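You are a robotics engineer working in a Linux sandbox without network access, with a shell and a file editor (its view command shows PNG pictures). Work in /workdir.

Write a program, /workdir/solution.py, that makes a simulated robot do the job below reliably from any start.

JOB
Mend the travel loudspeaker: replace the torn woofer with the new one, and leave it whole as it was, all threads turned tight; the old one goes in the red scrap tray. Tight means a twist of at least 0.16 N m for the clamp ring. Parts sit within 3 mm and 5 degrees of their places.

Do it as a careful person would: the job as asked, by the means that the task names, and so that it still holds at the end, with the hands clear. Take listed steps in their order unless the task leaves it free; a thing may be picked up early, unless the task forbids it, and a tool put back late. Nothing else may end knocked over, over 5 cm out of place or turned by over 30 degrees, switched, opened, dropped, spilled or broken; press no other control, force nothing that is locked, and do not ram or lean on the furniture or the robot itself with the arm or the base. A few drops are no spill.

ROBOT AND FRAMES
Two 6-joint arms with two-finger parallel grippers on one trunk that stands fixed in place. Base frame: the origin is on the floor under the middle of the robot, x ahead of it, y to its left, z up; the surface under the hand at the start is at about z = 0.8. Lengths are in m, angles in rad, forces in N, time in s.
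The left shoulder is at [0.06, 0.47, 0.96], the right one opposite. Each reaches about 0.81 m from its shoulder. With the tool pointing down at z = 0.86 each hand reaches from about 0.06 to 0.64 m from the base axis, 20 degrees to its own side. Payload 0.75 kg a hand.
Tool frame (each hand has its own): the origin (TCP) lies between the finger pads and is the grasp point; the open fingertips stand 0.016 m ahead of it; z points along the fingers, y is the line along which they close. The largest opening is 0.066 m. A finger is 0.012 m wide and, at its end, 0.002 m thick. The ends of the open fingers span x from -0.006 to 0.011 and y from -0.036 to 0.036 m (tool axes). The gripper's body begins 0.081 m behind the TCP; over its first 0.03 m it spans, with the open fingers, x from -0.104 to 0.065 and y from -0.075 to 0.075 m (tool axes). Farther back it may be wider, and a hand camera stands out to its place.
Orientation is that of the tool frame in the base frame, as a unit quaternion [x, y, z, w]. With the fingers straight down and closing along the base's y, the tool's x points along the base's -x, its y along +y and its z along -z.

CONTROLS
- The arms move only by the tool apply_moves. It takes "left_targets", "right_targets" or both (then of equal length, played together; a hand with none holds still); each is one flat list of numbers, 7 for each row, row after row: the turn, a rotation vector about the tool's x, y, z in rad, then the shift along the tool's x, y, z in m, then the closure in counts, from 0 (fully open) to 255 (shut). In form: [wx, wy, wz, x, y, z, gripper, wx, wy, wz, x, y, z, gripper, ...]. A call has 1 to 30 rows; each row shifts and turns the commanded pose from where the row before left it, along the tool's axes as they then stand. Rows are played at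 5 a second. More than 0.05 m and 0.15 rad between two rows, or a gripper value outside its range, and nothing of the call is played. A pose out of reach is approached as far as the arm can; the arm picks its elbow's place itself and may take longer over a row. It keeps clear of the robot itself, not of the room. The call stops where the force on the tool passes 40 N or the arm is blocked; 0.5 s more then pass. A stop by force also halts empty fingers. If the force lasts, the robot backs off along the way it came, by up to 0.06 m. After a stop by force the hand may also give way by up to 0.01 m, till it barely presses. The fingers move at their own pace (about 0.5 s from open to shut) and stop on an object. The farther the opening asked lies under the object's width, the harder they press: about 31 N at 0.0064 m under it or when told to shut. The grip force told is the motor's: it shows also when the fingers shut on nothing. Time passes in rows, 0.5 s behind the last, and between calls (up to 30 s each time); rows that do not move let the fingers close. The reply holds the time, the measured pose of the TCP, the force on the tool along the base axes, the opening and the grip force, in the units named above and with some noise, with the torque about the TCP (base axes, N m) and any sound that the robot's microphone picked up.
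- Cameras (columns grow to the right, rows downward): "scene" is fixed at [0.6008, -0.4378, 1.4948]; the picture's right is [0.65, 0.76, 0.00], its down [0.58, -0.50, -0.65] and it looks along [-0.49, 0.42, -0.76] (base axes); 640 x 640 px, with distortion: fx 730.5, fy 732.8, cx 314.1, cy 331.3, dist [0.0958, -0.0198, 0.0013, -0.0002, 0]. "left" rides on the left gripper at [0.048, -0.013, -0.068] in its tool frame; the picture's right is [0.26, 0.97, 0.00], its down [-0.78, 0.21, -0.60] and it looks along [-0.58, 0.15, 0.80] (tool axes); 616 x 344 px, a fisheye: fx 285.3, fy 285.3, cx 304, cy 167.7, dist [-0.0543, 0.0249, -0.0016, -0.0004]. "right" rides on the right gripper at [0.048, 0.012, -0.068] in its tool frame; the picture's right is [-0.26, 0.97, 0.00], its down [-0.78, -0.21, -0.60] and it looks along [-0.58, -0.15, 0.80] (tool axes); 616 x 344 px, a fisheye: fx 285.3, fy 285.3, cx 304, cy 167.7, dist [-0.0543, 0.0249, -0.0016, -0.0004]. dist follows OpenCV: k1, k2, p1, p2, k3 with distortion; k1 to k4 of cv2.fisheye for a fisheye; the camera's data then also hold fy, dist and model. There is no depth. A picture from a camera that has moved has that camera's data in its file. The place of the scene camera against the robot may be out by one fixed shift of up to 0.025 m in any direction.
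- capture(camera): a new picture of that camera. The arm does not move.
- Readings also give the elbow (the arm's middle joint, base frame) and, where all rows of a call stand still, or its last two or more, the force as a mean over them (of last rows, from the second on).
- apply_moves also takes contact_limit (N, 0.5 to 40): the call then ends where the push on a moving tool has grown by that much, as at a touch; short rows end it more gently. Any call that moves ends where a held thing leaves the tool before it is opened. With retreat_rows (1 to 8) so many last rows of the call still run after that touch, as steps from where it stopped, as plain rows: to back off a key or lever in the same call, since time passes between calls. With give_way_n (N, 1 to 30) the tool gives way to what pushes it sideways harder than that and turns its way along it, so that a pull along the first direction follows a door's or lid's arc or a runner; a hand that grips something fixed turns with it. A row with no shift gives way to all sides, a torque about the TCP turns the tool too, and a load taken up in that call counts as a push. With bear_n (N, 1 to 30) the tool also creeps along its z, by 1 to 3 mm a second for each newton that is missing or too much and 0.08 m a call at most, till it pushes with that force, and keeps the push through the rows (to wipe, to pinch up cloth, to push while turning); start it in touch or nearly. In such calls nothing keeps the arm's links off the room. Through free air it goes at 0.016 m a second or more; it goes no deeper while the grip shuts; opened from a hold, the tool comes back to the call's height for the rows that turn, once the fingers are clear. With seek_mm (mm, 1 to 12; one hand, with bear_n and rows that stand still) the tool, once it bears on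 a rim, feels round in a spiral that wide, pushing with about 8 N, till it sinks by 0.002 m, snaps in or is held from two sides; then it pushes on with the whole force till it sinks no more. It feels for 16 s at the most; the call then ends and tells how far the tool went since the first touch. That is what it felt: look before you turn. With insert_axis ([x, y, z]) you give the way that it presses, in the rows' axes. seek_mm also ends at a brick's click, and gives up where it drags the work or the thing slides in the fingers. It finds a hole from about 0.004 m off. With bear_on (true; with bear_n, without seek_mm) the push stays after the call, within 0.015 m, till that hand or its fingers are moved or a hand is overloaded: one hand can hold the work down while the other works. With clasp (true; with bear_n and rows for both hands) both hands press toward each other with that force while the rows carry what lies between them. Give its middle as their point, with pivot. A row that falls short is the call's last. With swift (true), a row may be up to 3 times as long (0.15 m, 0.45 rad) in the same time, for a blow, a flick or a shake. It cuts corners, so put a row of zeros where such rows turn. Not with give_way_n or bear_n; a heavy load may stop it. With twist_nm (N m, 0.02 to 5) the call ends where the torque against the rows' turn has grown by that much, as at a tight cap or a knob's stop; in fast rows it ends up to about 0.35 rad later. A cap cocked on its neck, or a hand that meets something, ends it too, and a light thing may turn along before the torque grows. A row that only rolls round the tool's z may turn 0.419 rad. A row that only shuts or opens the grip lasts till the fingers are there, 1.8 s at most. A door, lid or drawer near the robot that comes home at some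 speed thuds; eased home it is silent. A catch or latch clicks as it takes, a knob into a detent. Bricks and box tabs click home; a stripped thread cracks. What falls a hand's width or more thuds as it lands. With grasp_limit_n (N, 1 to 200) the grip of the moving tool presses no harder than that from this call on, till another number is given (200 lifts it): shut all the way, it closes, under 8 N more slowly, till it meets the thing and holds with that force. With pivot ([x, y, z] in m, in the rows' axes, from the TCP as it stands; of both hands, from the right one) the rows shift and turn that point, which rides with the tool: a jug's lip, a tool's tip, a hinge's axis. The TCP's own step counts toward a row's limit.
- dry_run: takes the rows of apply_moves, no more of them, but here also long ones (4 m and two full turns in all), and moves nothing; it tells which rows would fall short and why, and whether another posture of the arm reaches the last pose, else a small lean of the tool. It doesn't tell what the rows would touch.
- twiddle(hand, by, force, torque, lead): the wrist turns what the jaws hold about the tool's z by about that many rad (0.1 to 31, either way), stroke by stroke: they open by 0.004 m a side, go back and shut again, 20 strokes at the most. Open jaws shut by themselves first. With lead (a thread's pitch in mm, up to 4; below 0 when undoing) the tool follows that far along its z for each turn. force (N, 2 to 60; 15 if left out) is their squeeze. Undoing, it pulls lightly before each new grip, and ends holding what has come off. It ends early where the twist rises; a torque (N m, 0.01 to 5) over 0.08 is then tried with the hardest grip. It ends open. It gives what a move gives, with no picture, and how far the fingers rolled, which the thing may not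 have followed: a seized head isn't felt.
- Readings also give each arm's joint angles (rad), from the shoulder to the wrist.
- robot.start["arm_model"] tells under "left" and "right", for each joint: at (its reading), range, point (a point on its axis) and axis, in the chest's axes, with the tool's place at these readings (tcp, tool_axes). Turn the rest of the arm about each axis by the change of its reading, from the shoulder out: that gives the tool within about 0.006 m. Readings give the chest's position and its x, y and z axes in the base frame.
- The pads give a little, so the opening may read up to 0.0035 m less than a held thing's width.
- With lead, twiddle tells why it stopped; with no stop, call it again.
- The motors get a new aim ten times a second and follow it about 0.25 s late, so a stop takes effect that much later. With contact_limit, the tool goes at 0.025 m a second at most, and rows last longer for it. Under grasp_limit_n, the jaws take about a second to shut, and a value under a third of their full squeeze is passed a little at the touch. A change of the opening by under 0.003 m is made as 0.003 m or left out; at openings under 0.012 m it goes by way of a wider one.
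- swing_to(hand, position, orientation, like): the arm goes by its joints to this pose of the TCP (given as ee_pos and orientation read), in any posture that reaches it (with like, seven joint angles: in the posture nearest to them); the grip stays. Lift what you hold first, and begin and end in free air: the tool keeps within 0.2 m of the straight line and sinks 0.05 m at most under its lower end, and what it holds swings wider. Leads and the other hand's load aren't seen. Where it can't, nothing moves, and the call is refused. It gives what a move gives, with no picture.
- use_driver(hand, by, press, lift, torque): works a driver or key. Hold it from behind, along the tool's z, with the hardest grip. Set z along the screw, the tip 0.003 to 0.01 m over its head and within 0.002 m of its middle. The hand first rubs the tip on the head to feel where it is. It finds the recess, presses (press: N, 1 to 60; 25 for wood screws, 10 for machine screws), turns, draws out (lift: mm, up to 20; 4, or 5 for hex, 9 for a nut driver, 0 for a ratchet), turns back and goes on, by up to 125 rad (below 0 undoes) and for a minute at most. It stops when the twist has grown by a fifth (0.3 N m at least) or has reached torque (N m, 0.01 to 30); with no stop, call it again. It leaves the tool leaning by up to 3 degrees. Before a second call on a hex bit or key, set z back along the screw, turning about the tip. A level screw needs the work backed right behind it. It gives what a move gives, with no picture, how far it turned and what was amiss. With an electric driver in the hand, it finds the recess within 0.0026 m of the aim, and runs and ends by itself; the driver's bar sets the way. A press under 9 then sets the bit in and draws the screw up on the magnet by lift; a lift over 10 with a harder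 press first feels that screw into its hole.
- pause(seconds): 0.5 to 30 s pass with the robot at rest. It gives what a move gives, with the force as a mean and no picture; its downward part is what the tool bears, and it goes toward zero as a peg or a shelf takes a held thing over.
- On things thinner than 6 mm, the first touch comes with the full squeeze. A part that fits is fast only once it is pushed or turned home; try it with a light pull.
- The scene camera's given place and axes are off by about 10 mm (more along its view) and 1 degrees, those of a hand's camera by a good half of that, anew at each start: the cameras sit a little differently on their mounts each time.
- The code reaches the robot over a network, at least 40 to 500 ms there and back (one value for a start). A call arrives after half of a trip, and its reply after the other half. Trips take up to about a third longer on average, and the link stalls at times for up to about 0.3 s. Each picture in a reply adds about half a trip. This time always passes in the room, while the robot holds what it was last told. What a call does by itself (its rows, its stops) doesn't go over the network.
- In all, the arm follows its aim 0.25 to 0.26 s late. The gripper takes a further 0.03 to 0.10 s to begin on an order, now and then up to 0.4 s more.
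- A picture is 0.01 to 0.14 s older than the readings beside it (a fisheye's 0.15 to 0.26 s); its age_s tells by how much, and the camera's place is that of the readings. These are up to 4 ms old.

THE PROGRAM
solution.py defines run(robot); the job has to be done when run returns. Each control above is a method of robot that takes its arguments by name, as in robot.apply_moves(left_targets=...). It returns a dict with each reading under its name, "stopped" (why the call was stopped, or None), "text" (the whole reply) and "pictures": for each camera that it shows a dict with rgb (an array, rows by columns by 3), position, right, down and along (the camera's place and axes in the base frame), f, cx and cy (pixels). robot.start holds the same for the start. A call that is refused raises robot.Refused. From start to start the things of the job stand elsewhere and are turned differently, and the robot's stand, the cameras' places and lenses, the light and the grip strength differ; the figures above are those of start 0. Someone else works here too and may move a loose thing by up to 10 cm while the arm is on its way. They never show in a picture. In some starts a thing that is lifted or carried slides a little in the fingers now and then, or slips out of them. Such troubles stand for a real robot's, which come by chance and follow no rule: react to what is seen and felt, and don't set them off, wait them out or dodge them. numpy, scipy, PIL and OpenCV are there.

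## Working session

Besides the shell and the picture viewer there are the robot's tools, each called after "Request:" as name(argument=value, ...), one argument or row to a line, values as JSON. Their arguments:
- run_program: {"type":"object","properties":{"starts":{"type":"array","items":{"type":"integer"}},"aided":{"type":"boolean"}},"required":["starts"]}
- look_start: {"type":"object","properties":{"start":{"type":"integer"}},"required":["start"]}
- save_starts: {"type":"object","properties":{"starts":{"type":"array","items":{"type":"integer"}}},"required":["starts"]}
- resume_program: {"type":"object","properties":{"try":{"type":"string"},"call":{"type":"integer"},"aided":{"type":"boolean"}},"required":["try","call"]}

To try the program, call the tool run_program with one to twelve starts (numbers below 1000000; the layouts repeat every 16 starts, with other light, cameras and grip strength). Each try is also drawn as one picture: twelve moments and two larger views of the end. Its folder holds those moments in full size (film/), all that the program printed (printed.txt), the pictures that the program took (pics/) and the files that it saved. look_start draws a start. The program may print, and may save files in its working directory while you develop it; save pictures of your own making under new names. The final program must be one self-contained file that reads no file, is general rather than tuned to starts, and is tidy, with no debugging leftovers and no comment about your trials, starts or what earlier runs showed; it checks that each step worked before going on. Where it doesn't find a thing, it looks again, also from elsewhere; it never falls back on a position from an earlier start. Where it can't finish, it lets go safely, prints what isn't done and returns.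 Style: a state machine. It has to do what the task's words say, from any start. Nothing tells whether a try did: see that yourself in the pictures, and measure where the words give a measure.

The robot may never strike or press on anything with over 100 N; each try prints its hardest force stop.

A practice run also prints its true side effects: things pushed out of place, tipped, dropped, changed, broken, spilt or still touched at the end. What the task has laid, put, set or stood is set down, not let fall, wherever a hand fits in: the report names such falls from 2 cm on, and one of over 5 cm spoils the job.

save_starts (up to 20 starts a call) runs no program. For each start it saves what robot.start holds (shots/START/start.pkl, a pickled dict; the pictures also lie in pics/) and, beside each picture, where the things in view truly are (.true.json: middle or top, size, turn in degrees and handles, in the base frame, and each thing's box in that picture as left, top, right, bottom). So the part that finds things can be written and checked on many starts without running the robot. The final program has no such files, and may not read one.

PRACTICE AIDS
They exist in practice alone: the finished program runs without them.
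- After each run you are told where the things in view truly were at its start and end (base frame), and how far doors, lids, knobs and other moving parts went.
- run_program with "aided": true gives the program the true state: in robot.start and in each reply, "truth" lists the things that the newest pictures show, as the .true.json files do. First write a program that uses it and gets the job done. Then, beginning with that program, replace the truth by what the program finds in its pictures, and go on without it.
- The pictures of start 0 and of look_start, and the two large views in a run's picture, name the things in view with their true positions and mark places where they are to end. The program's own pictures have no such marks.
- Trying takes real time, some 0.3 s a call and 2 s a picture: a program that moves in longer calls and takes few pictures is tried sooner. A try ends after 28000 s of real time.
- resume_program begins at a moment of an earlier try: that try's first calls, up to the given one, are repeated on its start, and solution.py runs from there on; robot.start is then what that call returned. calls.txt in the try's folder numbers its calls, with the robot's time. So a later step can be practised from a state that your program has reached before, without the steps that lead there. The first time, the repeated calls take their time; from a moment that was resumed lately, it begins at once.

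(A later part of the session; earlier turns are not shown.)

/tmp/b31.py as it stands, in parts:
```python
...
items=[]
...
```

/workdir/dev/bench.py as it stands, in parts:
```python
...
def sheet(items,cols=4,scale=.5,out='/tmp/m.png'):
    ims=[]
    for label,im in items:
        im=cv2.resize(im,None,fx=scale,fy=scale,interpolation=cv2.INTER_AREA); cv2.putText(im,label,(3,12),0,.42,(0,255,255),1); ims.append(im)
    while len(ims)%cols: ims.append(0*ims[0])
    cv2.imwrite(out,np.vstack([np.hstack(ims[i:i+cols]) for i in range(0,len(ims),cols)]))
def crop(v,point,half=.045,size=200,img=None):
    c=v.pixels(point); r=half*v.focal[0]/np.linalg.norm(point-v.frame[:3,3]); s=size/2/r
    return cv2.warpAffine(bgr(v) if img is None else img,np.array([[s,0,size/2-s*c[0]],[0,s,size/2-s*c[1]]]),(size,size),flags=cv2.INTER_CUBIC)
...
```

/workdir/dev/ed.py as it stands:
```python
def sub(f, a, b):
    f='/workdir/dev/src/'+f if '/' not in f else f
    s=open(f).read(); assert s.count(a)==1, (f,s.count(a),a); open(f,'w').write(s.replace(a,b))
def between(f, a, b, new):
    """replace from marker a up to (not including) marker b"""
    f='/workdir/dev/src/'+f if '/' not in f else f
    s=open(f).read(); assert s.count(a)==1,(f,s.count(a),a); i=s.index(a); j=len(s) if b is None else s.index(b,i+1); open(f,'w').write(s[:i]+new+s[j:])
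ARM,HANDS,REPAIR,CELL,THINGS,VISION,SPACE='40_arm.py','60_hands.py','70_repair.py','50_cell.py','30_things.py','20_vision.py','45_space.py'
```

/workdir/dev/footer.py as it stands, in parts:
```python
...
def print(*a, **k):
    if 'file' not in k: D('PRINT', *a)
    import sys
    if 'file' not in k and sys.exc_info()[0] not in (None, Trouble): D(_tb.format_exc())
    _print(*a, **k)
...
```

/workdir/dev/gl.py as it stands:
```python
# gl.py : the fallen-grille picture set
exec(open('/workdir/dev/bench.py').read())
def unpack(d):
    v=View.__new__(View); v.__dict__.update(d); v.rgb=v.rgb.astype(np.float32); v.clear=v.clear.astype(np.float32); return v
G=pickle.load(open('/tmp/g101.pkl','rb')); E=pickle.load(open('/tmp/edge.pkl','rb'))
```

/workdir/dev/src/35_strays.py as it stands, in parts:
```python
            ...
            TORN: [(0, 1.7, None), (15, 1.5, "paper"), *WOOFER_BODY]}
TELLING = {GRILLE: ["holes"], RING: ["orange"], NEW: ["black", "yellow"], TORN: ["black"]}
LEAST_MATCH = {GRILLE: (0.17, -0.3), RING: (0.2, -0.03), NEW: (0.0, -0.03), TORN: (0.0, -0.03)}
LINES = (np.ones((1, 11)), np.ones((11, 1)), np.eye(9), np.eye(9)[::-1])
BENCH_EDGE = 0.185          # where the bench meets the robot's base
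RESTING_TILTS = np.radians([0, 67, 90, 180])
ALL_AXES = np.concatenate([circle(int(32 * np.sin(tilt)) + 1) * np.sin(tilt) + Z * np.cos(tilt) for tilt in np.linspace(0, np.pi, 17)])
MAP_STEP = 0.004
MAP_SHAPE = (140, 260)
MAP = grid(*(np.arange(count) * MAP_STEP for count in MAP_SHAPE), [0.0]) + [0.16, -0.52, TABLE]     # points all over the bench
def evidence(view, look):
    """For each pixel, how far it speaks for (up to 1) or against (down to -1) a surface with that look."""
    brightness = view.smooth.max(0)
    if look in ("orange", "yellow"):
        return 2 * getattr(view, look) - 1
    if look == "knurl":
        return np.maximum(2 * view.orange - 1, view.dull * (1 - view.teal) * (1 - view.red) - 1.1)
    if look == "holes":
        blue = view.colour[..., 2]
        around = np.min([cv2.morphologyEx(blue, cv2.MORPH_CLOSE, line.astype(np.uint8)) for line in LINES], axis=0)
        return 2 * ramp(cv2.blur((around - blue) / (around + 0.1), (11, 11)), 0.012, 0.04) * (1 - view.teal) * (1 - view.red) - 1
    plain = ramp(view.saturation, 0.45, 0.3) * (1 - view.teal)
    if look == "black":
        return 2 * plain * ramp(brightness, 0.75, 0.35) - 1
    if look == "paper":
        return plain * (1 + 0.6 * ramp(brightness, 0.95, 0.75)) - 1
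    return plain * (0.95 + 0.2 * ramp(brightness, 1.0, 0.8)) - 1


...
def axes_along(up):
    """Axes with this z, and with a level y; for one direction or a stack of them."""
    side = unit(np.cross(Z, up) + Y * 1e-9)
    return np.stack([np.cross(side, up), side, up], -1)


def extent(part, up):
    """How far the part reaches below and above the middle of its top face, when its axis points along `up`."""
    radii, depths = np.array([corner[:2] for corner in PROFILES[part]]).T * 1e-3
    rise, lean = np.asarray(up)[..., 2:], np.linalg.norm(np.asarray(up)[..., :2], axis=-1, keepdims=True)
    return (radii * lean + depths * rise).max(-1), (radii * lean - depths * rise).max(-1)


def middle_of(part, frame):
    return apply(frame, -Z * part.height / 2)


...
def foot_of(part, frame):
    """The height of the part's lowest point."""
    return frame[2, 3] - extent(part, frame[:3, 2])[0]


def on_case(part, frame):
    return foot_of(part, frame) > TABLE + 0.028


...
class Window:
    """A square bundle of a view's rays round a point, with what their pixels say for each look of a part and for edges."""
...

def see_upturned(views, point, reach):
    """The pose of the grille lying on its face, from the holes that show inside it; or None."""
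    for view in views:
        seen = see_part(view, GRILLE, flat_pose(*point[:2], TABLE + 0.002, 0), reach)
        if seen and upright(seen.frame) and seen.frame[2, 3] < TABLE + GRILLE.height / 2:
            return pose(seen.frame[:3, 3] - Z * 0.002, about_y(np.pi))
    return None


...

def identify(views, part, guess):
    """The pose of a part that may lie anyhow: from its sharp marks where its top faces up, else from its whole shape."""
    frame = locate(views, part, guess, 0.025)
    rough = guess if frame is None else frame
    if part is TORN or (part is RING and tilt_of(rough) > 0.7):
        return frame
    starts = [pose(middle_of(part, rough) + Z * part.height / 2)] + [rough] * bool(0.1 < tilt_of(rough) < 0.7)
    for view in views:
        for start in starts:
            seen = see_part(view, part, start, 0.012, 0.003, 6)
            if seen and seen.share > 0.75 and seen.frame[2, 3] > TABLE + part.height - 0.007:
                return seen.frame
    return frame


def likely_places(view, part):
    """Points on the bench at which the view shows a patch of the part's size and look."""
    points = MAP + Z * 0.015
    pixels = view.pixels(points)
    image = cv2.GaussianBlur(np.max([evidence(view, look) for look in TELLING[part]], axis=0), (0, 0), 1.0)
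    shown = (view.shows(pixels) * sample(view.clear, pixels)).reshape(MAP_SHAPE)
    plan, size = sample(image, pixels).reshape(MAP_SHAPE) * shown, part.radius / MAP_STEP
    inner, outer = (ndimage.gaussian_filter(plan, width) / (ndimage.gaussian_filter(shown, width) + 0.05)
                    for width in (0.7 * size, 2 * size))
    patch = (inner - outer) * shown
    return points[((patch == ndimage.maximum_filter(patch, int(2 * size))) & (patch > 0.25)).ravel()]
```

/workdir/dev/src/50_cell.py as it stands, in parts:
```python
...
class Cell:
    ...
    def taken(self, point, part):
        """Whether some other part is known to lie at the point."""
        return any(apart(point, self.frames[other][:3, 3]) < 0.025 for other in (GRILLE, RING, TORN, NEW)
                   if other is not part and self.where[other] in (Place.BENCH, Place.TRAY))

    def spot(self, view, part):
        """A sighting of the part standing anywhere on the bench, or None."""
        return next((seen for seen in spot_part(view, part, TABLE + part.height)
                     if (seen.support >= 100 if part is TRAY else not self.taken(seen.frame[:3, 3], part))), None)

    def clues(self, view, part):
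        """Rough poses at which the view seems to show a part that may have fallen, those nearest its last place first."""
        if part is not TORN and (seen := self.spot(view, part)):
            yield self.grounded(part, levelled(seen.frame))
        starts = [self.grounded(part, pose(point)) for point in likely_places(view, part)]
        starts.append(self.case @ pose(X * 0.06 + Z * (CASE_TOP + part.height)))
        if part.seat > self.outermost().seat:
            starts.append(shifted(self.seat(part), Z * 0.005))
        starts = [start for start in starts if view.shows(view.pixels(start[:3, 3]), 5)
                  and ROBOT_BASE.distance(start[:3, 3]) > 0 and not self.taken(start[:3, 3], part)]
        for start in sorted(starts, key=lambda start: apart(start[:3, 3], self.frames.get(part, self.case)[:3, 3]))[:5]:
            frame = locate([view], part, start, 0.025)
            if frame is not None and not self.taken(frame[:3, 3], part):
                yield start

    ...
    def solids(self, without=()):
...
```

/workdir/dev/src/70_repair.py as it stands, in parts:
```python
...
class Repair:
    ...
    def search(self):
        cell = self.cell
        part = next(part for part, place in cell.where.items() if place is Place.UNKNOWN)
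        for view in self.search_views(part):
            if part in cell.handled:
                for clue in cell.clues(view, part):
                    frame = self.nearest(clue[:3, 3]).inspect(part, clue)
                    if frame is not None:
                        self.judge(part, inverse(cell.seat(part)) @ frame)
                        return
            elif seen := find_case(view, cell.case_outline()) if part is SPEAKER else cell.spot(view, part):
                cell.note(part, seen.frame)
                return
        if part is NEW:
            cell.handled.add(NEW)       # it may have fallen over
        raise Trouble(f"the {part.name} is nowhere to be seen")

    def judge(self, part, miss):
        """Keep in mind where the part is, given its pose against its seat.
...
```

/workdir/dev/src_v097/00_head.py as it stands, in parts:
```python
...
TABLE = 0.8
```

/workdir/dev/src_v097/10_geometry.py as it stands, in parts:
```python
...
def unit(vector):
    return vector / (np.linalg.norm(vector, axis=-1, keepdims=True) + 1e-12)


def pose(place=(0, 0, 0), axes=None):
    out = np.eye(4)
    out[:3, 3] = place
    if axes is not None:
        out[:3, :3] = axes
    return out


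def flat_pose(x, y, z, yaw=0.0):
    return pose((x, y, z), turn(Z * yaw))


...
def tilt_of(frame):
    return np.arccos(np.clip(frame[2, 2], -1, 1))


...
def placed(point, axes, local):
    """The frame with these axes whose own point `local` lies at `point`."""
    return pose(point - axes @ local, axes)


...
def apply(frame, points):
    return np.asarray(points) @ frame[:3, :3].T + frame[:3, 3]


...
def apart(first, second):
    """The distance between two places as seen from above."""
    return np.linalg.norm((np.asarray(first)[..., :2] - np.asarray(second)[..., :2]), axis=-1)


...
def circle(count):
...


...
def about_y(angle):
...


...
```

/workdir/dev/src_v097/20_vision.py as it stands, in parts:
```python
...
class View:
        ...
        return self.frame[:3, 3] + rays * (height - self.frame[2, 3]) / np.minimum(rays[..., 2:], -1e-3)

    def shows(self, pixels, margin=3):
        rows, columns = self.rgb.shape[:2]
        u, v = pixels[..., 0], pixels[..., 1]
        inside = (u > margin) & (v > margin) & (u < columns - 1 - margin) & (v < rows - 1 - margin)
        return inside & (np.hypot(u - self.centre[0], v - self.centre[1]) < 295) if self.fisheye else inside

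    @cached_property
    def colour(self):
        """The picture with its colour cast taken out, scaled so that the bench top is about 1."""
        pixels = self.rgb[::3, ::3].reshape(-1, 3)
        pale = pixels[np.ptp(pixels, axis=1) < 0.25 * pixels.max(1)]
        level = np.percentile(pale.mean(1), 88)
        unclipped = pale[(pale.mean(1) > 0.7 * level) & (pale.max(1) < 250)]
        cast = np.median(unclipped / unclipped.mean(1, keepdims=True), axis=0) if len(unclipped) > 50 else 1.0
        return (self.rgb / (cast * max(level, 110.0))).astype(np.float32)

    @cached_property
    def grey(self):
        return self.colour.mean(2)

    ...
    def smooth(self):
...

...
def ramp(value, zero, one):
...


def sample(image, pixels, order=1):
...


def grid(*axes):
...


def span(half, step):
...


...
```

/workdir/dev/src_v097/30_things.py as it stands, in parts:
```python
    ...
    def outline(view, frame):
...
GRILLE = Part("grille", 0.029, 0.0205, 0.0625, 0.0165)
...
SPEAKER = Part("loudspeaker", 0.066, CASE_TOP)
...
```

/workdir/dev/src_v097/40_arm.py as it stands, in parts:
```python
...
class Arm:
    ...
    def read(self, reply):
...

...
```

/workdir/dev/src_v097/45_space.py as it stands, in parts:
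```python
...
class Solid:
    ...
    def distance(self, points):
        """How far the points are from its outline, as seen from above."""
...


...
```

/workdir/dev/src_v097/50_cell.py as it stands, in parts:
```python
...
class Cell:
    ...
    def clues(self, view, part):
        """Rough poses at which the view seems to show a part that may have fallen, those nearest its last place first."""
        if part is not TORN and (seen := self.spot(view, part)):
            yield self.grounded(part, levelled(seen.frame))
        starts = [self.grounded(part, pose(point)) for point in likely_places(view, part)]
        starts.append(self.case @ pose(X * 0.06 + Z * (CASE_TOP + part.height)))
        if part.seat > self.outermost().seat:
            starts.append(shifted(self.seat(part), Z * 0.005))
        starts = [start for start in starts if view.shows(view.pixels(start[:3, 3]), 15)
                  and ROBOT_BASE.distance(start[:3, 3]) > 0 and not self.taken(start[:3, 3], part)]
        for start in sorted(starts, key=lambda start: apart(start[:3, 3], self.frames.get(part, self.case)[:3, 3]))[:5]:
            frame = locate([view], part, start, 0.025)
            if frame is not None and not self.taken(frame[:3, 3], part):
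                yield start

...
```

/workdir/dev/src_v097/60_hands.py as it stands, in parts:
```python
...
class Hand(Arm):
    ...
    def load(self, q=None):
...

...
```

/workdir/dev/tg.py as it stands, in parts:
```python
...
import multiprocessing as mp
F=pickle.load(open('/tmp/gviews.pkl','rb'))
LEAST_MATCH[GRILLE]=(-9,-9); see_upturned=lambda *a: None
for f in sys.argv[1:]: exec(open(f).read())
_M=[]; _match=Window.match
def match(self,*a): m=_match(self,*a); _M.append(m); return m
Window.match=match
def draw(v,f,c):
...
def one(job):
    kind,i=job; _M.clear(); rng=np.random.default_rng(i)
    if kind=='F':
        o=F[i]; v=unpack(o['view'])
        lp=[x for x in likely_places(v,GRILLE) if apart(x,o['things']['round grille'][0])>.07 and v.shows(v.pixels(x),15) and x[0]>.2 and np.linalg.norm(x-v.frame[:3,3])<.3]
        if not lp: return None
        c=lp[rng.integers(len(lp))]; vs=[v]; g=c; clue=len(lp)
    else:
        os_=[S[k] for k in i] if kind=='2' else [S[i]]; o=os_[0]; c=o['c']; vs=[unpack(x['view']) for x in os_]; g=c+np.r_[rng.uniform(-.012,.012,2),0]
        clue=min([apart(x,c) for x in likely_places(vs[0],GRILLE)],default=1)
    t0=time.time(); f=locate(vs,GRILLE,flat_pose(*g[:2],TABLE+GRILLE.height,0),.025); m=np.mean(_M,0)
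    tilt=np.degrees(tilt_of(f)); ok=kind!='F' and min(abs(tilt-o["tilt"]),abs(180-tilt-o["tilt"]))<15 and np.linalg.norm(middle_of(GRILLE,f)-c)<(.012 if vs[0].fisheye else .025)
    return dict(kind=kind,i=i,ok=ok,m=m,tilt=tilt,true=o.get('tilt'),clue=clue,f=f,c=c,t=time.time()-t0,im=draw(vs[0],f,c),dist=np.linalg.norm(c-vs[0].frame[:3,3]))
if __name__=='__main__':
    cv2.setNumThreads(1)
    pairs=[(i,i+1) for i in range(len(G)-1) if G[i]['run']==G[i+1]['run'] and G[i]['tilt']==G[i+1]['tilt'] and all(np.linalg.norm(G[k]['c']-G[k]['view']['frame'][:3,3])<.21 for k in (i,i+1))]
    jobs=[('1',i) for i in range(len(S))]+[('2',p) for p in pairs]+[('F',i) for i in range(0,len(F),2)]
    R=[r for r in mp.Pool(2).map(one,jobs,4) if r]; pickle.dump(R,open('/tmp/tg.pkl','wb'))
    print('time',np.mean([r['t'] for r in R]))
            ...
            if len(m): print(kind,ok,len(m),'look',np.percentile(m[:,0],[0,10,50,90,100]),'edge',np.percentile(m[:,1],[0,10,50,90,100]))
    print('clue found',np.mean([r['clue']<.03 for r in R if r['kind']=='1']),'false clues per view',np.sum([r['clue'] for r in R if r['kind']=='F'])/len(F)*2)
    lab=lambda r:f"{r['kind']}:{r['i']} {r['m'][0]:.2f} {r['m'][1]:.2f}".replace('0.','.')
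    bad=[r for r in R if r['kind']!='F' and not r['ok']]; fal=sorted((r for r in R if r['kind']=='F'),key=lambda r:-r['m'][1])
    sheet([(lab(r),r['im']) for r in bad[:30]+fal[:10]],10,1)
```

```bash
cd /workdir/dev; cat > /tmp/ed1.py <<'E'
exec(open('/workdir/dev/ed.py').read())
S='35_strays.py'
between(S,'def see_upturned','def identify','''class Rims:
    """Scores poses of the grille, whose steel has no colour to go by, from the edges that run along its outline."""
    ANGLES = np.r_[np.tile(np.arange(28) * np.pi / 14, 2), np.repeat([0, np.pi], 6)][:, None]   # both rims, and the wall's sides
    LEVELS = np.r_[np.repeat([1, -1], 28), np.tile(np.linspace(-0.7, 0.7, 6), 2)][:, None]

    def __init__(self, view, blur):
        self.view, self.steel = view, view.steel
        slope = np.tensordot([1j, 1], np.gradient(np.log(view.smooth.mean(0) + 0.1)), 1)
        sharp = np.tanh(np.maximum(abs(slope) - ndimage.gaussian_filter(abs(slope), 3), 0) / 0.012) * view.clear
        self.edges = ndimage.gaussian_filter(np.exp(2j * np.angle(slope)) * sharp, blur) * np.hypot(1, blur)

    def votes(self, middles, ups):
        """For each pose, the votes of the outline's points, the lengths that they stand for, and their pixels."""
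        view, eye, middles, ups = self.view, self.view.frame[:3, 3], middles[..., None, :], ups[..., None, :]
        side, on_rim = unit(np.cross(ups, eye - middles)), abs(self.LEVELS) == 1
        outward = side * np.cos(self.ANGLES) + np.cross(ups, side) * np.sin(self.ANGLES)
        points = middles + outward * GRILLE.radius + ups * self.LEVELS * GRILLE.height / 2
        pixels = view.pixels(points)
        along = (view.pixels(points + 0.001 * np.where(on_rim, np.cross(ups, outward), ups)) - pixels) @ [1, 1j]
        shown = np.maximum(((eye - points) * outward).sum(-1), ((eye - points) * ups * self.LEVELS).sum(-1)) > 0
        votes = np.minimum(-(sample(self.edges, pixels) * np.exp(-2j * np.angle(along))).real, 0.8)
        votes *= sample(self.steel, 0.8 * pixels + 0.2 * view.pixels(middles))
        return votes, abs(along) * (shown | ~on_rim[:, 0]), pixels

    def score(self, middles, ups):
        votes, lengths, _ = self.votes(middles, ups)
        return np.average(votes, -1, lengths)

    def scan(self, middles, ups):
        return np.array([self.score(*pair) for pair in zip(middles, ups)])

    def match(self, middle, up):
        """The mean vote, and that of the three worst among eight sectors."""
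        votes, lengths, pixels = self.votes(middle, up)
        sectors = (np.angle((pixels - pixels.mean(0)) @ [1, 1j]) * 4 / np.pi).round().astype(int) % 8
        sums = np.bincount(sectors, votes * lengths, 8)
        totals = np.bincount(sectors, lengths * self.view.shows(pixels) * sample(self.view.clear, pixels), 8)
        return sums.sum() / totals.sum(), np.sort(sums / (totals + 1))[:3].mean()


def face_of(views, middle, axis, believed):
    """The way along its axis that a fallen grille faces: down, or to the end that shows holes, else as was believed."""
    if abs(axis[2]) > 0.7:
        return -np.sign(axis[2]) * axis
    vote = 0.03 * believed @ axis
    for view in views:
        slant = axis @ unit(view.frame[:3, 3] - middle)
        end = middle + np.sign(slant) * axis * GRILLE.height / 2 + circle(12) @ axes_along(axis).T * GRILLE.radius / 2
        vote += slant * (abs(slant) > 0.1) * sample(evidence(view, "holes"), view.pixels(end)).mean()
    return np.copysign(1, vote) * axis


def locate(views, part, guess, reach, any_tilt=True, edge_slack=0.0):
    """The pose within about `reach` of the guess, resting on what that rests on, that best explains the views; or None."""
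    centre, by_rims = middle_of(part, guess), part is GRILLE and not on_case(part, guess)
    low, high = (TABLE + 0.03, TABLE + 0.06) if on_case(part, guess) else (foot_of(part, guess),) * 2

    def rest_height(ups):
        return extent(part, ups)[0] - ups[:, 2] * part.height / 2

    def leaning(ups):
        return 0.2 * np.minimum(abs(np.arccos(ups[:, 2:].clip(-1, 1)) - RESTING_TILTS).min(1), 0.25)

    ups = (GRILLE_AXES if by_rims else ALL_AXES) if any_tilt else guess[None, :3, 2]
    places = grid(centre[0] + span(reach, 0.002), centre[1] + span(reach, 0.002), np.arange(low, high + 0.001, 0.007))
    places = places[places[:, 0] > min(BENCH_EDGE, centre[0])]
    middles = places + Z * rest_height(ups)[:, None, None]
    judges = [Rims(view, 2.0) if by_rims else Window(view, part, centre, 1.3 * part.radius + reach, 49) for view in views]
    scores = np.mean([judge.scan(middles, ups) for judge in judges], axis=0)
    best = np.argsort(leaning(ups) - scores.max(1))[:30]
    middles, ups = middles[best, scores[best].argmax(1)], ups[best]
    judges = [Rims(view, 0.8) if by_rims else Window(view, part, middles[0], 1.3 * part.radius + 0.008, 41) for view in views]
    random = np.random.default_rng(0)
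    for stage, scatter in enumerate(0.7 ** np.arange(6)):
        picks = random.integers(len(middles), size=200)
        middles = np.r_[middles, middles[picks] + random.normal(0, 0.002 * scatter, (len(picks), 3))]
        ups = np.r_[ups, unit(ups[picks] + random.normal(0, (0.12 if any_tilt else 0.03) * scatter, (len(picks), 3)))]
        foot = middles[:, 2] - rest_height(ups)
        score = np.mean([judge.score(middles, ups) for judge in judges], axis=0)
        best = np.argsort(20 * abs(foot - foot.clip(low, high)) + leaning(ups) - score)[:20 - 3 * stage]
        middles, ups = middles[best], ups[best]
    match = np.mean([judge.match(middles[0], ups[0]) for judge in judges], axis=0) + [0.0, edge_slack]
    if not all(match > (LEAST_RIMS if by_rims else LEAST_MATCH[part])):
        return None
    up = face_of(views, middles[0], ups[0], guess[:3, 2]) if by_rims else ups[0]
    return placed(middles[0], axes_along(up), -Z * part.height / 2)


''')
sub(S,'TELLING = {GRILLE: ["holes"],','TELLING = {GRILLE: ["holes", "shading"],')
sub(S,'LINES = (','LEAST_RIMS = (0.42, 0.15)\nLINES = (')
sub(S,'MAP_STEP = 0.004','GRILLE_AXES = np.r_[circle(24)[:12], [Z], circle(6) * 0.25 + Z * 0.968]     # on its edge, flat, or propped up\nMAP_STEP = 0.004')
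sub(S,'''    plain = ramp(view.saturation, 0.45''','''    if look == "shading":
        around = cv2.medianBlur(np.clip(brightness * 160, 0, 255).astype(np.uint8), 101) / 160
        return 2 * ramp(abs(np.log((brightness + 0.1) / (around + 0.1))), 0.04, 0.14) * view.steel - 1
    plain = ramp(view.saturation, 0.45''')
sub(VISION,'''    @cached_property
    def dull(self):''','''    @cached_property
    def steel(self):
        return ramp(self.saturation, 0.3, 0.2) * (1 - self.teal) * ramp(self.smooth.max(0), 0.15, 0.25)

    @cached_property
    def dull(self):''')
sub(S,'self.view, self.steel = view, view.steel','self.view = view'); sub(S,'sample(self.steel,','sample(view.steel,')
E
python3 /tmp/ed1.py
python3 - <<'E'
s=open('/workdir/dev/tg.py').read()
s=s.replace("LEAST_MATCH[GRILLE]=(-9,-9); see_upturned=lambda *a: None","LEAST_RIMS=(-9,-9)").replace("_match=Window.match","_match=Rims.match").replace("Window.match=match","Rims.match=match")
s=s.replace("if apart(x,o['things']['round grille'][0])>.07 and","if apart(x,o['things']['round grille'][0])>.07 and apart(x,o['things'].get('travel loudspeaker',[np.zeros(3)])[0])>.07 and")
s=s.replace("range(0,len(F),2)","range(len(F))").replace("/len(F)*2","/len(F)").replace("fal[:10]","fal[:30]")
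open('/workdir/dev/tg.py','w').write(s)
E
time python3 tg.py
```

```text
time 0.9080405853011392
1 True 66 look [0.424 0.497 0.608 0.707 0.79 ] edge [0.051 0.192 0.35  0.493 0.615]
1 False 5 look [0.466 0.499 0.564 0.632 0.645] edge [0.    0.109 0.314 0.381 0.42 ]
2 True 14 look [0.401 0.439 0.541 0.593 0.649] edge [0.097 0.158 0.306 0.407 0.416]
F False 355 look [0.033 0.17  0.305 0.504 1.523] edge [-0.164 -0.022 -0.     0.07   0.426]
clue found 0.704225352112676 false clues per view 3.597796143250689
real	4m1.833s
user	7m19.185s
sys	0m8.018s
```

View /tmp/m.png

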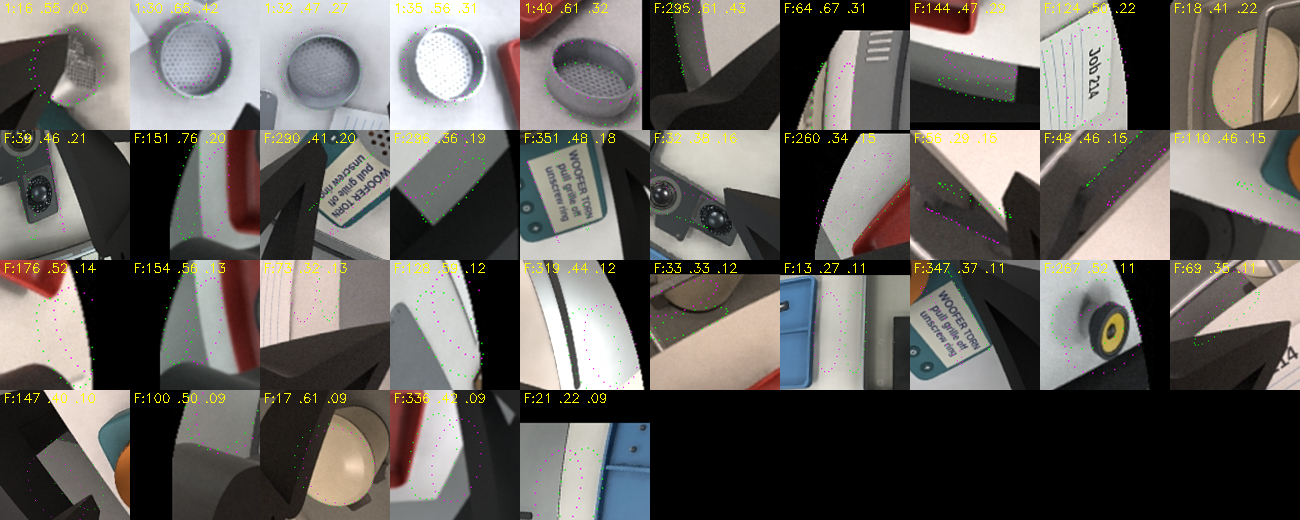

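```bash
cd /workdir/dev; cat > /tmp/c.py <<'E'
exec(open('/workdir/dev/gl.py').read())
S=G+E[::2]; out=[]
for i,o in enumerate(S):
    v=unpack(o['view']); lp=likely_places(v,GRILLE); d=min([apart(x,o['c']) for x in lp],default=1)
    if d>.025:
        e=np.max([evidence(v,l) for l in TELLING[GRILLE]],0); im=cv2.cvtColor(((e+1)*127).astype(np.uint8),cv2.COLOR_GRAY2BGR)
        out+=[(f"{i} {d:.3f}",crop(v,o['c'],.1,130)),('',crop(v,o['c'],.1,130,img=im))]
sheet(out[:50],10,1)
E
python3 /tmp/c.py
```

```text
(no output)
```

View /tmp/m.png

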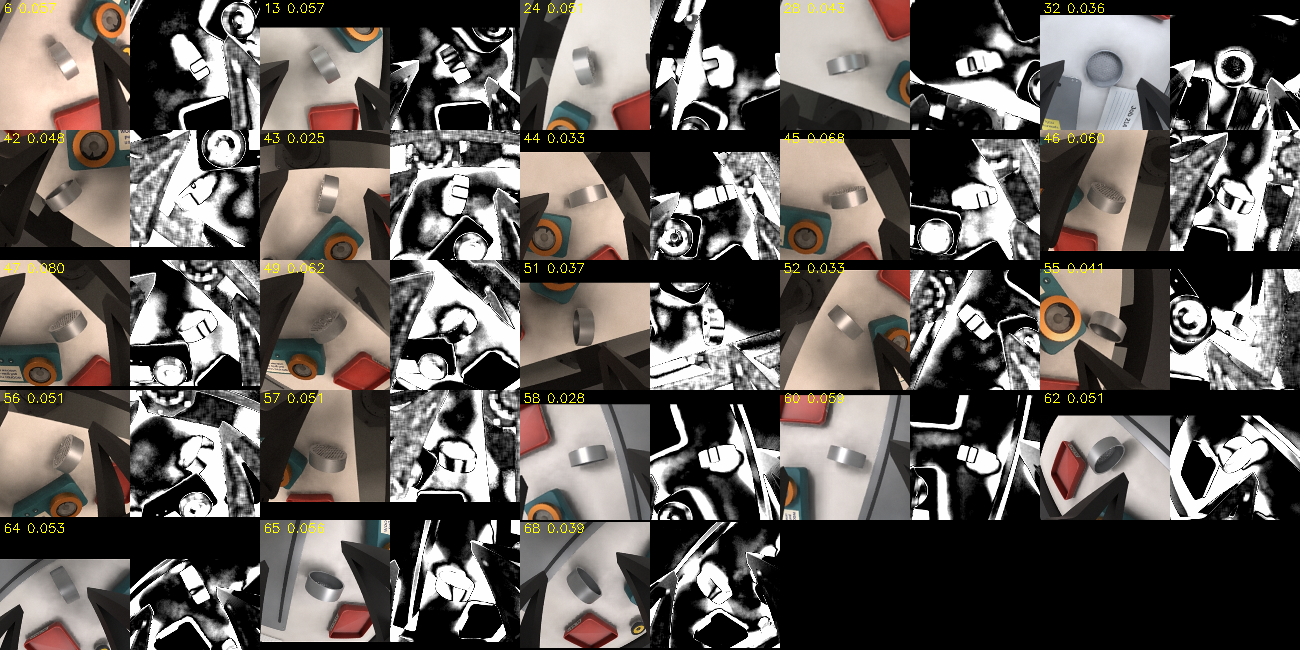

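```bash
cd /workdir/dev; cat > /tmp/ed2.py <<'E'
exec(open('/workdir/dev/ed.py').read())
S='35_strays.py'
between(S,'    if look == "shading":','    plain = ramp(view.saturation, 0.45','')
sub(S,'TELLING = {GRILLE: ["holes", "shading"], ','TELLING = {')
sub(S,''' / 0.012) * view.clear
''',''' / 0.012)
        self.clear = view.clear * view.shows(np.indices(slope.shape).T.swapaxes(0, 1)[..., ::-1], 5)
''')
sub(S,"np.indices(slope.shape).T.swapaxes(0, 1)[..., ::-1]","np.indices(slope.shape[::-1]).T")
sub(S,"np.exp(2j * np.angle(slope)) * sharp, blur)","np.exp(2j * np.angle(slope)) * sharp * self.clear, blur)")
sub(S,"lengths * self.view.shows(pixels) * sample(self.view.clear, pixels), 8)","lengths * sample(self.clear, pixels), 8)")
sub(S,"sums.sum() / totals.sum(),","sums.sum() / (totals.sum() + 1),")
between(S,'def likely_places',None,'''def likely_places(view, part):
    """Points on the bench at which the view shows a patch of the part's size and look, or an outline like the grille's."""
    points = MAP + Z * 0.015
    pixels = view.pixels(points)
    shown, size = (view.shows(pixels) * sample(view.clear, pixels)).reshape(MAP_SHAPE), part.radius / MAP_STEP
    if part is GRILLE:
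        patch, tried, ups = 0 * shown, (shown > 0) & (np.indices(MAP_SHAPE).sum(0) % 2 > 0), GRILLE_AXES[:13]
        patch[tried] = Rims(view, 2.0).scan(MAP[tried.ravel()] + Z * rest_height(part, ups)[:, None, None], ups).max(0)
    else:
        image = cv2.GaussianBlur(np.max([evidence(view, look) for look in TELLING[part]], axis=0), (0, 0), 1.0)
        plan = sample(image, pixels).reshape(MAP_SHAPE) * shown
        inner, outer = (ndimage.gaussian_filter(plan, width) / (ndimage.gaussian_filter(shown, width) + 0.05)
                        for width in (0.7 * size, 2 * size))
        patch = (inner - outer) * shown
    likely_places.patch=patch
    return points[((patch == ndimage.maximum_filter(patch, int(2 * size))) & (patch > 0.25)).ravel()]
''')
sub(S,'''    def rest_height(ups):
        return extent(part, ups)[0] - ups[:, 2] * part.height / 2

''','')
sub(S,'places + Z * rest_height(ups)','places + Z * rest_height(part, ups)'); sub(S,'middles[:, 2] - rest_height(ups)','middles[:, 2] - rest_height(part, ups)')
sub(S,'def middle_of(part, frame):','''def rest_height(part, ups):
    """How high the part's middle is above what it rests on, for each of these axes."""
    return extent(part, ups)[0] - ups[:, 2] * part.height / 2


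def middle_of(part, frame):''')
E
python3 /tmp/ed2.py; cat > /tmp/d.py <<'E'
exec(open('/workdir/dev/gl.py').read())
import multiprocessing as mp
S=G+E[::3]
def one(i):
    o=S[i]; v=unpack(o['view']); t=time.time(); lp=likely_places(v,GRILLE); p=likely_places.patch
    sc=p[(p==ndimage.maximum_filter(p,14))&(p>.25)]; d=apart(lp,o['c']); k=d.argmin()
    return i,d[k],sc[k],(sc>sc[k]).sum(),[(sc>x).sum() for x in(.25,.35,.4,.45,.5)],time.time()-t,v.fisheye
cv2.setNumThreads(1)
R=mp.Pool(2).map(one,range(len(S)))
for r in R:
    if r[1]>.015 or r[2]<.5 or not r[-1]: print(r[0],'d %.3f sc %.2f rank %d'%r[1:4],np.array(r[4]),'%.1f'%r[5],r[6])
print(len(R),np.mean([r[4] for r in R],0),np.mean([r[5] for r in R]),np.bincount([r[3] for r in R]))
E
time python3 /tmp/d.py
```

```text
0 d 0.004 sc 0.49 rank 1 [5 2 2 2 1] 2.7 True
2 d 0.004 sc 0.46 rank 0 [7 1 1 1 0] 3.3 True
3 d 0.004 sc 0.34 rank 0 [7 0 0 0 0] 4.2 True
5 d 0.004 sc 0.44 rank 1 [44 13  4  1  0] 12.5 False
7 d 0.008 sc 0.48 rank 0 [2 1 1 1 0] 2.5 True
8 d 0.008 sc 0.35 rank 0 [1 1 0 0 0] 2.8 True
10 d 0.008 sc 0.49 rank 0 [15  5  1  1  0] 6.7 True
11 d 0.008 sc 0.60 rank 0 [3 2 1 1 1] 4.1 False
12 d 0.007 sc 0.46 rank 0 [4 1 1 1 0] 2.8 True
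13 d 0.004 sc 0.48 rank 0 [1 1 1 1 0] 2.3 True
14 d 0.004 sc 0.39 rank 0 [1 1 0 0 0] 1.5 True
15 d 0.004 sc 0.41 rank 0 [12  1  1  0  0] 5.1 True
16 d 0.006 sc 0.25 rank 10 [11  2  1  0  0] 5.7 True
17 d 0.007 sc 0.47 rank 0 [9 3 2 1 0] 4.9 False
18 d 0.004 sc 0.35 rank 1 [6 1 1 1 0] 3.3 True
21 d 0.004 sc 0.50 rank 0 [10  3  2  1  0] 5.0 True
22 d 0.004 sc 0.42 rank 1 [6 3 2 1 0] 4.1 True
23 d 0.006 sc 0.49 rank 1 [9 3 2 2 1] 4.9 False
24 d 0.000 sc 0.49 rank 0 [8 2 1 1 0] 2.5 True
29 d 0.000 sc 0.46 rank 1 [15  3  2  2  0] 8.0 False
31 d 0.005 sc 0.45 rank 0 [5 2 1 1 0] 2.4 True
32 d 0.008 sc 0.46 rank 0 [5 2 2 1 0] 2.7 True
33 d 0.005 sc 0.43 rank 0 [6 3 1 0 0] 2.2 True
37 d 0.004 sc 0.48 rank 1 [5 4 3 2 1] 2.8 True
40 d 0.004 sc 0.53 rank 0 [3 2 2 1 1] 4.4 False
41 d 0.006 sc 0.33 rank 6 [16  5  1  0  0] 3.6 True
42 d 0.006 sc 0.30 rank 2 [13  1  1  1  1] 3.8 True
45 d 0.006 sc 0.39 rank 1 [4 3 1 0 0] 1.6 True
46 d 0.006 sc 0.46 rank 1 [9 3 2 2 1] 4.3 True
47 d 0.001 sc 0.43 rank 0 [4 4 1 0 0] 1.6 True
49 d 0.006 sc 0.38 rank 1 [6 2 1 1 0] 3.8 True
51 d 0.006 sc 0.50 rank 0 [9 4 1 1 0] 2.6 True
52 d 0.007 sc 0.26 rank 9 [12  1  1  1  0] 4.2 True
53 d 0.008 sc 0.35 rank 0 [2 1 0 0 0] 2.3 True
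56 d 0.002 sc 0.39 rank 0 [1 1 0 0 0] 2.8 True
59 d 0.002 sc 0.48 rank 0 [4 1 1 1 0] 2.9 True
61 [7.41  2.311 1.262 0.967 0.557] 3.649789532677072 [47 10  1  0  0  0  1  0  0  1  1]
real	1m54.764s
user	3m31.812s
sys	0m8.687s
```

```bash
cd /workdir/dev; cp src_v097/70_repair.py src/70_repair.py; cat > /tmp/ed3.py <<'E'
exec(open('/workdir/dev/ed.py').read())
S='35_strays.py'
sub(S,'''    likely_places.patch=patch
''','')
sub(S,'''ups).max(0)
    else:''','''ups).max(0) - 0.08
    else:''')
sub(S,'''GRILLE_AXES = np.r_[circle(24)[:12], [Z], circle(6) * 0.25 + Z * 0.968]     # on its edge, flat, or propped up
''','''LYING_AXES = np.r_[circle(24)[:12], [Z]]
PROPPED_AXES = np.concatenate([LYING_AXES, *(circle(10) * np.sin(tilt) + Z * np.cos(tilt) for tilt in (0.3, 0.65, 1.05))])
''')
sub(S,'(GRILLE_AXES if by_rims','(PROPPED_AXES if by_rims')
between(S,'        patch, tried, ups = 0','    else:\n        image = cv2','''        patch, tried = 0 * shown, (shown > 0) & (np.indices(MAP_SHAPE).sum(0) % 2 > 0)
        middles = MAP[tried.ravel()] + Z * rest_height(part, LYING_AXES)[:, None, None]
        patch[tried] = Rims(view, 2.0).scan(middles, LYING_AXES).max(0) - 0.08
''')
between(S,'def face_of','def locate','''def face_of(views, middle, axis, believed):
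    """Which way along its axis the grille faces: on its edge, to the end that shows holes; else as was believed."""
    vote = 0.03 * believed @ axis
    for view in views if abs(axis[2]) < 0.7 else ():
        slant = axis @ unit(view.frame[:3, 3] - middle)
        end = middle + np.sign(slant) * axis * GRILLE.height / 2 + circle(12) @ axes_along(axis).T * GRILLE.radius / 2
        vote += slant * (abs(slant) > 0.1) * sample(evidence(view, "holes"), view.pixels(end)).mean()
    return np.copysign(1, vote) * axis


''')
sub(S,'''                return seen.frame
    return frame
''','''                return seen.frame
    if part is GRILLE and frame is not None and frame[2, 2] > 0.7 and not on_case(part, frame):
        return frame @ pose(-Z * part.height, about_y(np.pi))       # no holes show at its top, so it lies on its face
    return frame
''')
sub(CELL,'''        """Whether some other part is known to lie at the point."""
        return any(''','''        """Whether the case or some other part is known to be at the point."""
        if any(solid.owner is SPEAKER and solid.distance(point) < 0 and point[2] < solid.top - 0.006 for solid in self.solids()):
            return True
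        return any(''')
E
python3 /tmp/ed3.py; grep -n "class Solid" -A22 src/45_space.py; grep -n "taken(" src/*.py
```

```text
10:class Solid:
11-    """An upright block with rounded corners."""
12-    owner: object
13-    frame: np.ndarray
14-    half: tuple
15-    corner: float
16-    top: float
17-
18-    def distance(self, points):
19-        """How far the points are from its outline, as seen from above."""
20-        local = apply(inverse(self.frame), points)[..., :2]
21-        return np.linalg.norm(np.maximum(abs(local) - self.half, 0), axis=-1) - self.corner
22-
23-
24-def hand_balls(opening, camera):
25-    """Balls (x, y, z, radius) that cover the hand, in the tool frame; the four near the fingertips come last."""
26-    half = opening / 2
27-    body = [(0, -0.05, -0.105, 0.032), (0, 0, -0.105, 0.036), (0, 0.05, -0.105, 0.032), (0, 0, -0.155, 0.04),
28-            (0, 0, -0.205, 0.042), (-0.075, 0, -0.12, 0.038), (camera[0] + 0.006, camera[1], camera[2] - 0.008, 0.018)]
29-    finger = [(0.002, 0.016, -0.058, 0.027), (0.002, 0.009, -0.027, 0.016), (0.003, 0.004, -0.006, 0.009),
30-              (0.0037, 0.001, 0.011, 0.005)]
31-    return np.array(body + [(x, side * (half + y), z, r) for x, y, z, r in finger for side in (-1, 1)])
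32-
src/50_cell.py:142:    def taken(self, point, part):
src/50_cell.py:152:                     if (seen.support >= 100 if part is TRAY else not self.taken(seen.frame[:3, 3], part))), None)
src/50_cell.py:163:                  and ROBOT_BASE.distance(start[:3, 3]) > 0 and not self.taken(start[:3, 3], part)]
src/50_cell.py:166:            if frame is not None and not self.taken(frame[:3, 3], part):
```

```bash
cd /workdir/dev; cp src_v097/50_cell.py src/50_cell.py; cat > /tmp/ed4.py <<'E'
exec(open('/workdir/dev/ed.py').read())
sub(CELL,"view.pixels(start[:3, 3]), 15)","view.pixels(start[:3, 3]), 5)")
sub(CELL,'''    def spot(self, view, part):''','''    def is_label(self, part, frame):
        """Whether what was taken for the grille lies within the case: the label has much the outline of it on its edge."""
        return part is GRILLE and not on_case(part, frame) and any(
            solid.owner is SPEAKER and solid.distance(middle_of(part, frame)) < 0 for solid in self.solids())

    def spot(self, view, part):''')
sub(CELL,"if frame is not None and not self.taken(frame[:3, 3], part):","if frame is not None and not self.taken(frame[:3, 3], part) and not self.is_label(part, frame):")
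sub(REPAIR,'''                    if frame is not None:
                        self.judge''','''                    if frame is not None and not cell.is_label(part, frame):
                        self.judge''')
E
python3 /tmp/ed4.py; cat > tg2.py <<'E'
# tg2.py : identify() on fallen, upright and absent grilles
exec(open('/workdir/dev/gl.py').read())
import multiprocessing as mp
F=pickle.load(open('/tmp/gviews.pkl','rb'))
for f in sys.argv[1:]: exec(open(f).read())
_M=[]; _match=Rims.match
def match(self,*a): m=_match(self,*a); _M.append(m); return m
Rims.match=match
def draw(v,f,c):
    im=bgr(v)
    for r,d in ((29,0),(29,20.5)) if f is not None else ():
        for u in v.pixels(apply(f,circle(24)*r*1e-3-Z*d*1e-3)): cv2.circle(im,tuple(np.round(u).astype(int).tolist()),0,(255,0,255) if d<2 else (0,255,0),-1)
    return crop(v,c,.05,130,img=im)
S=G+E[::2]
def one(job):
    kind,i=job; _M.clear(); rng=np.random.default_rng(i)
    if kind=='F':
        o=F[i]; v=unpack(o['view']); T=o['things']
        lp=[x for x in likely_places(v,GRILLE) if apart(x,T['round grille'][0])>.06 and apart(x,T.get('travel loudspeaker',[np.zeros(3)])[0])>.06 and v.shows(v.pixels(x),5) and x[0]>.185]
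        if not lp: return None
        c=lp[rng.integers(len(lp))]; vs=[v]; g=c; true=None
    elif kind=='U':
        o=F[i]; v=unpack(o['view']); c,true=o['things']['round grille']; rim=v.pixels(c+circle(12)*.029)
        if true>5 or c[2]>.82 or (v.shows(rim)*sample(v.clear,rim)).mean()<.7 or np.linalg.norm(c-v.frame[:3,3])>.23: return None
        vs=[v]; g=c+np.r_[rng.uniform(-.008,.008,2),0]
    else:
        os_=[S[k] for k in i] if kind=='2' else [S[i]]; o=os_[0]; c=o['c']; vs=[unpack(x['view']) for x in os_]; g=c+np.r_[rng.uniform(-.012,.012,2),0]; true=o['tilt']
    t0=time.time(); f=identify(vs,GRILLE,flat_pose(*g[:2],TABLE+GRILLE.height,0)); m=np.mean(_M,0)
    tilt=None if f is None else np.degrees(tilt_of(f)); res='none' if f is None else 'false' if true is None else 'ok' if abs(tilt-true)<12 and np.linalg.norm(middle_of(GRILLE,f)-c)<(.012 if vs[0].fisheye else .025) else 'wrong'
    return dict(kind=kind,i=i,res=res,m=m,tilt=tilt,true=true,f=f,c=c,t=time.time()-t0,im=draw(vs[0],f,c),dist=np.linalg.norm(c-vs[0].frame[:3,3]))
if __name__=='__main__':
    cv2.setNumThreads(1)
    pairs=[(i,i+1) for i in range(len(G)-1) if G[i]['run']==G[i+1]['run'] and G[i]['tilt']==G[i+1]['tilt'] and all(np.linalg.norm(G[k]['c']-G[k]['view']['frame'][:3,3])<.21 for k in (i,i+1))]
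    jobs=[('1',i) for i in range(len(S))]+[('2',p) for p in pairs]+[('U',i) for i in range(len(F))]+[('F',i) for i in range(0,len(F),3)]
    R=[r for r in mp.Pool(2).map(one,jobs,4) if r]; pickle.dump(R,open('/tmp/tg.pkl','wb'))
    print('time',np.mean([r['t'] for r in R])); print(sorted(Counter((r['kind'],r['res']) for r in R).items()))
    lab=lambda r:f"{r['kind']}:{r['i']} {r['m'][0]:.2f} {r['m'][1]:.2f} {r['tilt'] and round(r['tilt'])}".replace('0.','.')
    sheet([(lab(r),r['im']) for r in R if r['res']!='ok' and (r['kind'],r['res'])!=('F','none')][:50],10,1)
E
time python3 tg2.py
```

```text
time 1.8993943351687808
[(('1', 'none'), 6), (('1', 'ok'), 62), (('1', 'wrong'), 3), (('2', 'none'), 3), (('2', 'ok'), 11), (('F', 'false'), 9), (('F', 'none'), 36), (('U', 'none'), 4), (('U', 'ok'), 56), (('U', 'wrong'), 8)]
real	6m14.558s
user	11m50.432s
sys	0m19.828s
```

View /tmp/m.png

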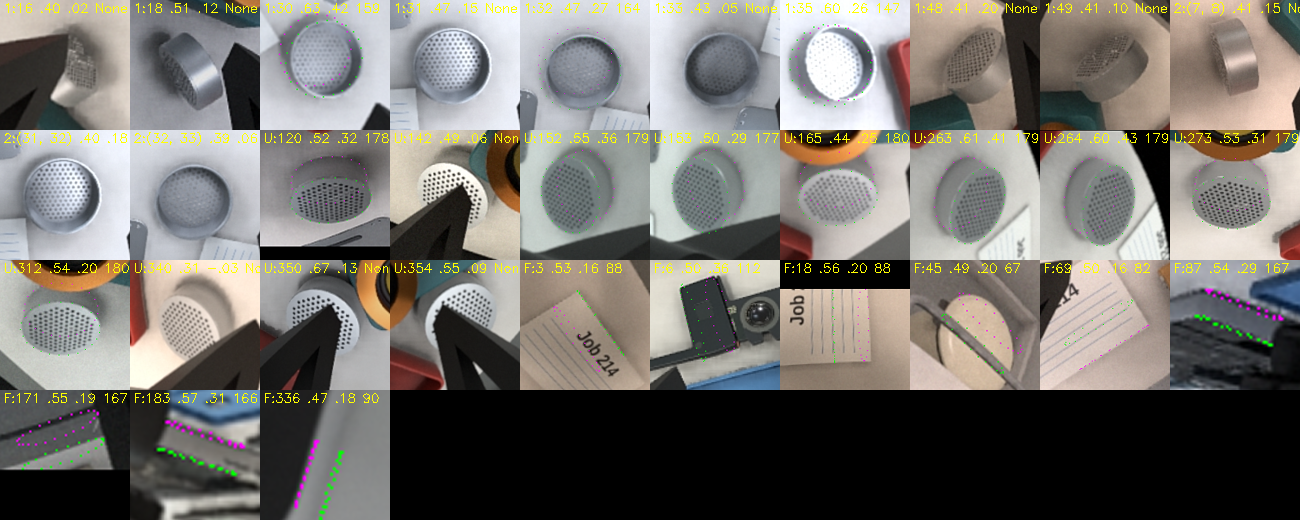

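```bash
cd /workdir/dev; cat > /tmp/fc.py <<'E'
exec(open('/workdir/dev/gl.py').read())
import multiprocessing as mp
F=pickle.load(open('/tmp/gviews.pkl','rb'))
def one(i):
    o=F[i]; v=unpack(o['view']); T=o['things']
    return [(i,x) for x in likely_places(v,GRILLE) if apart(x,T['round grille'][0])>.06 and apart(x,T.get('travel loudspeaker',[np.zeros(3)])[0])>.06 and v.shows(v.pixels(x),5) and x[0]>.185]
cv2.setNumThreads(1)
R=sum(mp.Pool(2).map(one,range(0,len(F),2),4),[]); pickle.dump(R,open('/tmp/fc.pkl','wb')); print(len(R))
E
time python3 /tmp/fc.py
cat > tg3.py <<'E'
# tg3.py VARIANT.py : single-view fits, true and false, with features
exec(open('/workdir/dev/gl.py').read())
import multiprocessing as mp
F=pickle.load(open('/tmp/gviews.pkl','rb')); FC=pickle.load(open('/tmp/fc.pkl','rb')); LEAST_RIMS=(-9,-9)
for f in sys.argv[1:]: exec(open(f).read())
S=G+E[::2]
def draw(v,f,c):
    im=bgr(v)
    for r,d in ((29,0),(29,20.5)) if f is not None else ():
        for u in v.pixels(apply(f,circle(24)*r*1e-3-Z*d*1e-3)): cv2.circle(im,tuple(np.round(u).astype(int).tolist()),0,(255,0,255) if d<2 else (0,255,0),-1)
    return crop(v,c,.05,130,img=im)
def one(job):
    kind,i=job; rng=np.random.default_rng(i)
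    if kind=='F': v=unpack(F[FC[i][0]]['view']); c=g=FC[i][1]; true=None
    else: o=S[i]; v=unpack(o['view']); c=o['c']; g=c+np.r_[rng.uniform(-.008,.008,2),0]; true=o['tilt']
    f=locate([v],GRILLE,flat_pose(*g[:2],TABLE+GRILLE.height,0),.016); tilt=np.degrees(tilt_of(f)); mid=middle_of(GRILLE,f)
    ok=true is not None and min(abs(tilt-true),abs(180-tilt-true))<12 and np.linalg.norm(mid-c)<(.012 if v.fisheye else .025)
    R=Rims(v,.8); a,w,px=R.votes(mid,f[:3,2])
    return dict(kind=kind,i=i,ok=ok,m=np.array(R.match(mid,f[:3,2])),a=a,w=w,px=px,vis=sample(R.clear,px),tilt=tilt,true=true,f=f,im=draw(v,f,c),slant=np.degrees(np.arccos(unit(v.frame[:3,3]-c)[2])),dist=np.linalg.norm(v.frame[:3,3]-c))
if __name__=='__main__':
    cv2.setNumThreads(1)
    R=mp.Pool(2).map(one,[('1',i) for i in range(len(S))]+[('F',i) for i in range(len(FC))][:120],4); pickle.dump(R,open('/tmp/tg3.pkl','wb'))
    for kind,ok in (('1',True),('1',False),('F',False)):
        m=np.array([r['m'] for r in R if r['kind']==kind and r['ok']==ok])
        if len(m): print(kind,ok,len(m),'mean',np.percentile(m[:,0],[0,10,50,90,100]),'worst',np.percentile(m[:,1],[0,10,50,90,100]),[int(((m[:,0]>.42)&(m[:,1]>t)).sum()) for t in(.1,.15,.2,.25,.3)])
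    lab=lambda r:f"{r['kind']}:{r['i']} {r['m'][0]:.2f} {r['m'][1]:.2f} {round(r['tilt'])}".replace('0.','.')
    t=[r for r in R if r['kind']=='1']; sheet([(lab(r),r['im']) for r in [r for r in t if not r['ok']]+sorted([r for r in t if r['ok']],key=lambda r:r['m'][1])[:6]+sorted([r for r in R if r['kind']=='F'],key=lambda r:-r['m'][1])[:12]],10,1)
E
cat > /tmp/v3.py <<'E'
import inspect,textwrap
_s=open('/workdir/dev/src/35_strays.py').read(); _s=_s[_s.index('class Rims'):_s.index('def face_of')]
exec(_s.replace("np.log(view.smooth.mean(0) + 0.1)","np.log(cv2.GaussianBlur(cv2.medianBlur(view.grey,5),(0,0),.8) + 0.1)"))
E
python3 tg3.py; python3 tg3.py /tmp/v3.py
```

```text
156
1 True 66 mean [0.408 0.49  0.594 0.694 0.776] worst [0.066 0.19  0.346 0.488 0.644] [62, 60, 56, 51, 46]
1 False 5 mean [0.404 0.415 0.466 0.619 0.63 ] worst [0.01  0.074 0.257 0.341 0.38 ] [4, 4, 3, 3, 1]
F False 120 mean [0.271 0.34  0.421 0.522 0.622] worst [-0.09  -0.021  0.032  0.227  0.393] [24, 19, 13, 6, 4]
1 True 65 mean [0.395 0.487 0.572 0.67  0.759] worst [0.053 0.198 0.335 0.455 0.6  ] [62, 59, 58, 50, 42]
1 False 6 mean [0.424 0.432 0.488 0.58  0.596] worst [0.057 0.099 0.224 0.335 0.384] [5, 4, 3, 3, 1]
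F False 120 mean [0.266 0.324 0.412 0.491 0.626] worst [-0.077 -0.027  0.021  0.164  0.357] [13, 10, 5, 3, 1]
real	3m58.880s
user	7m27.830s
sys	0m19.024s
```

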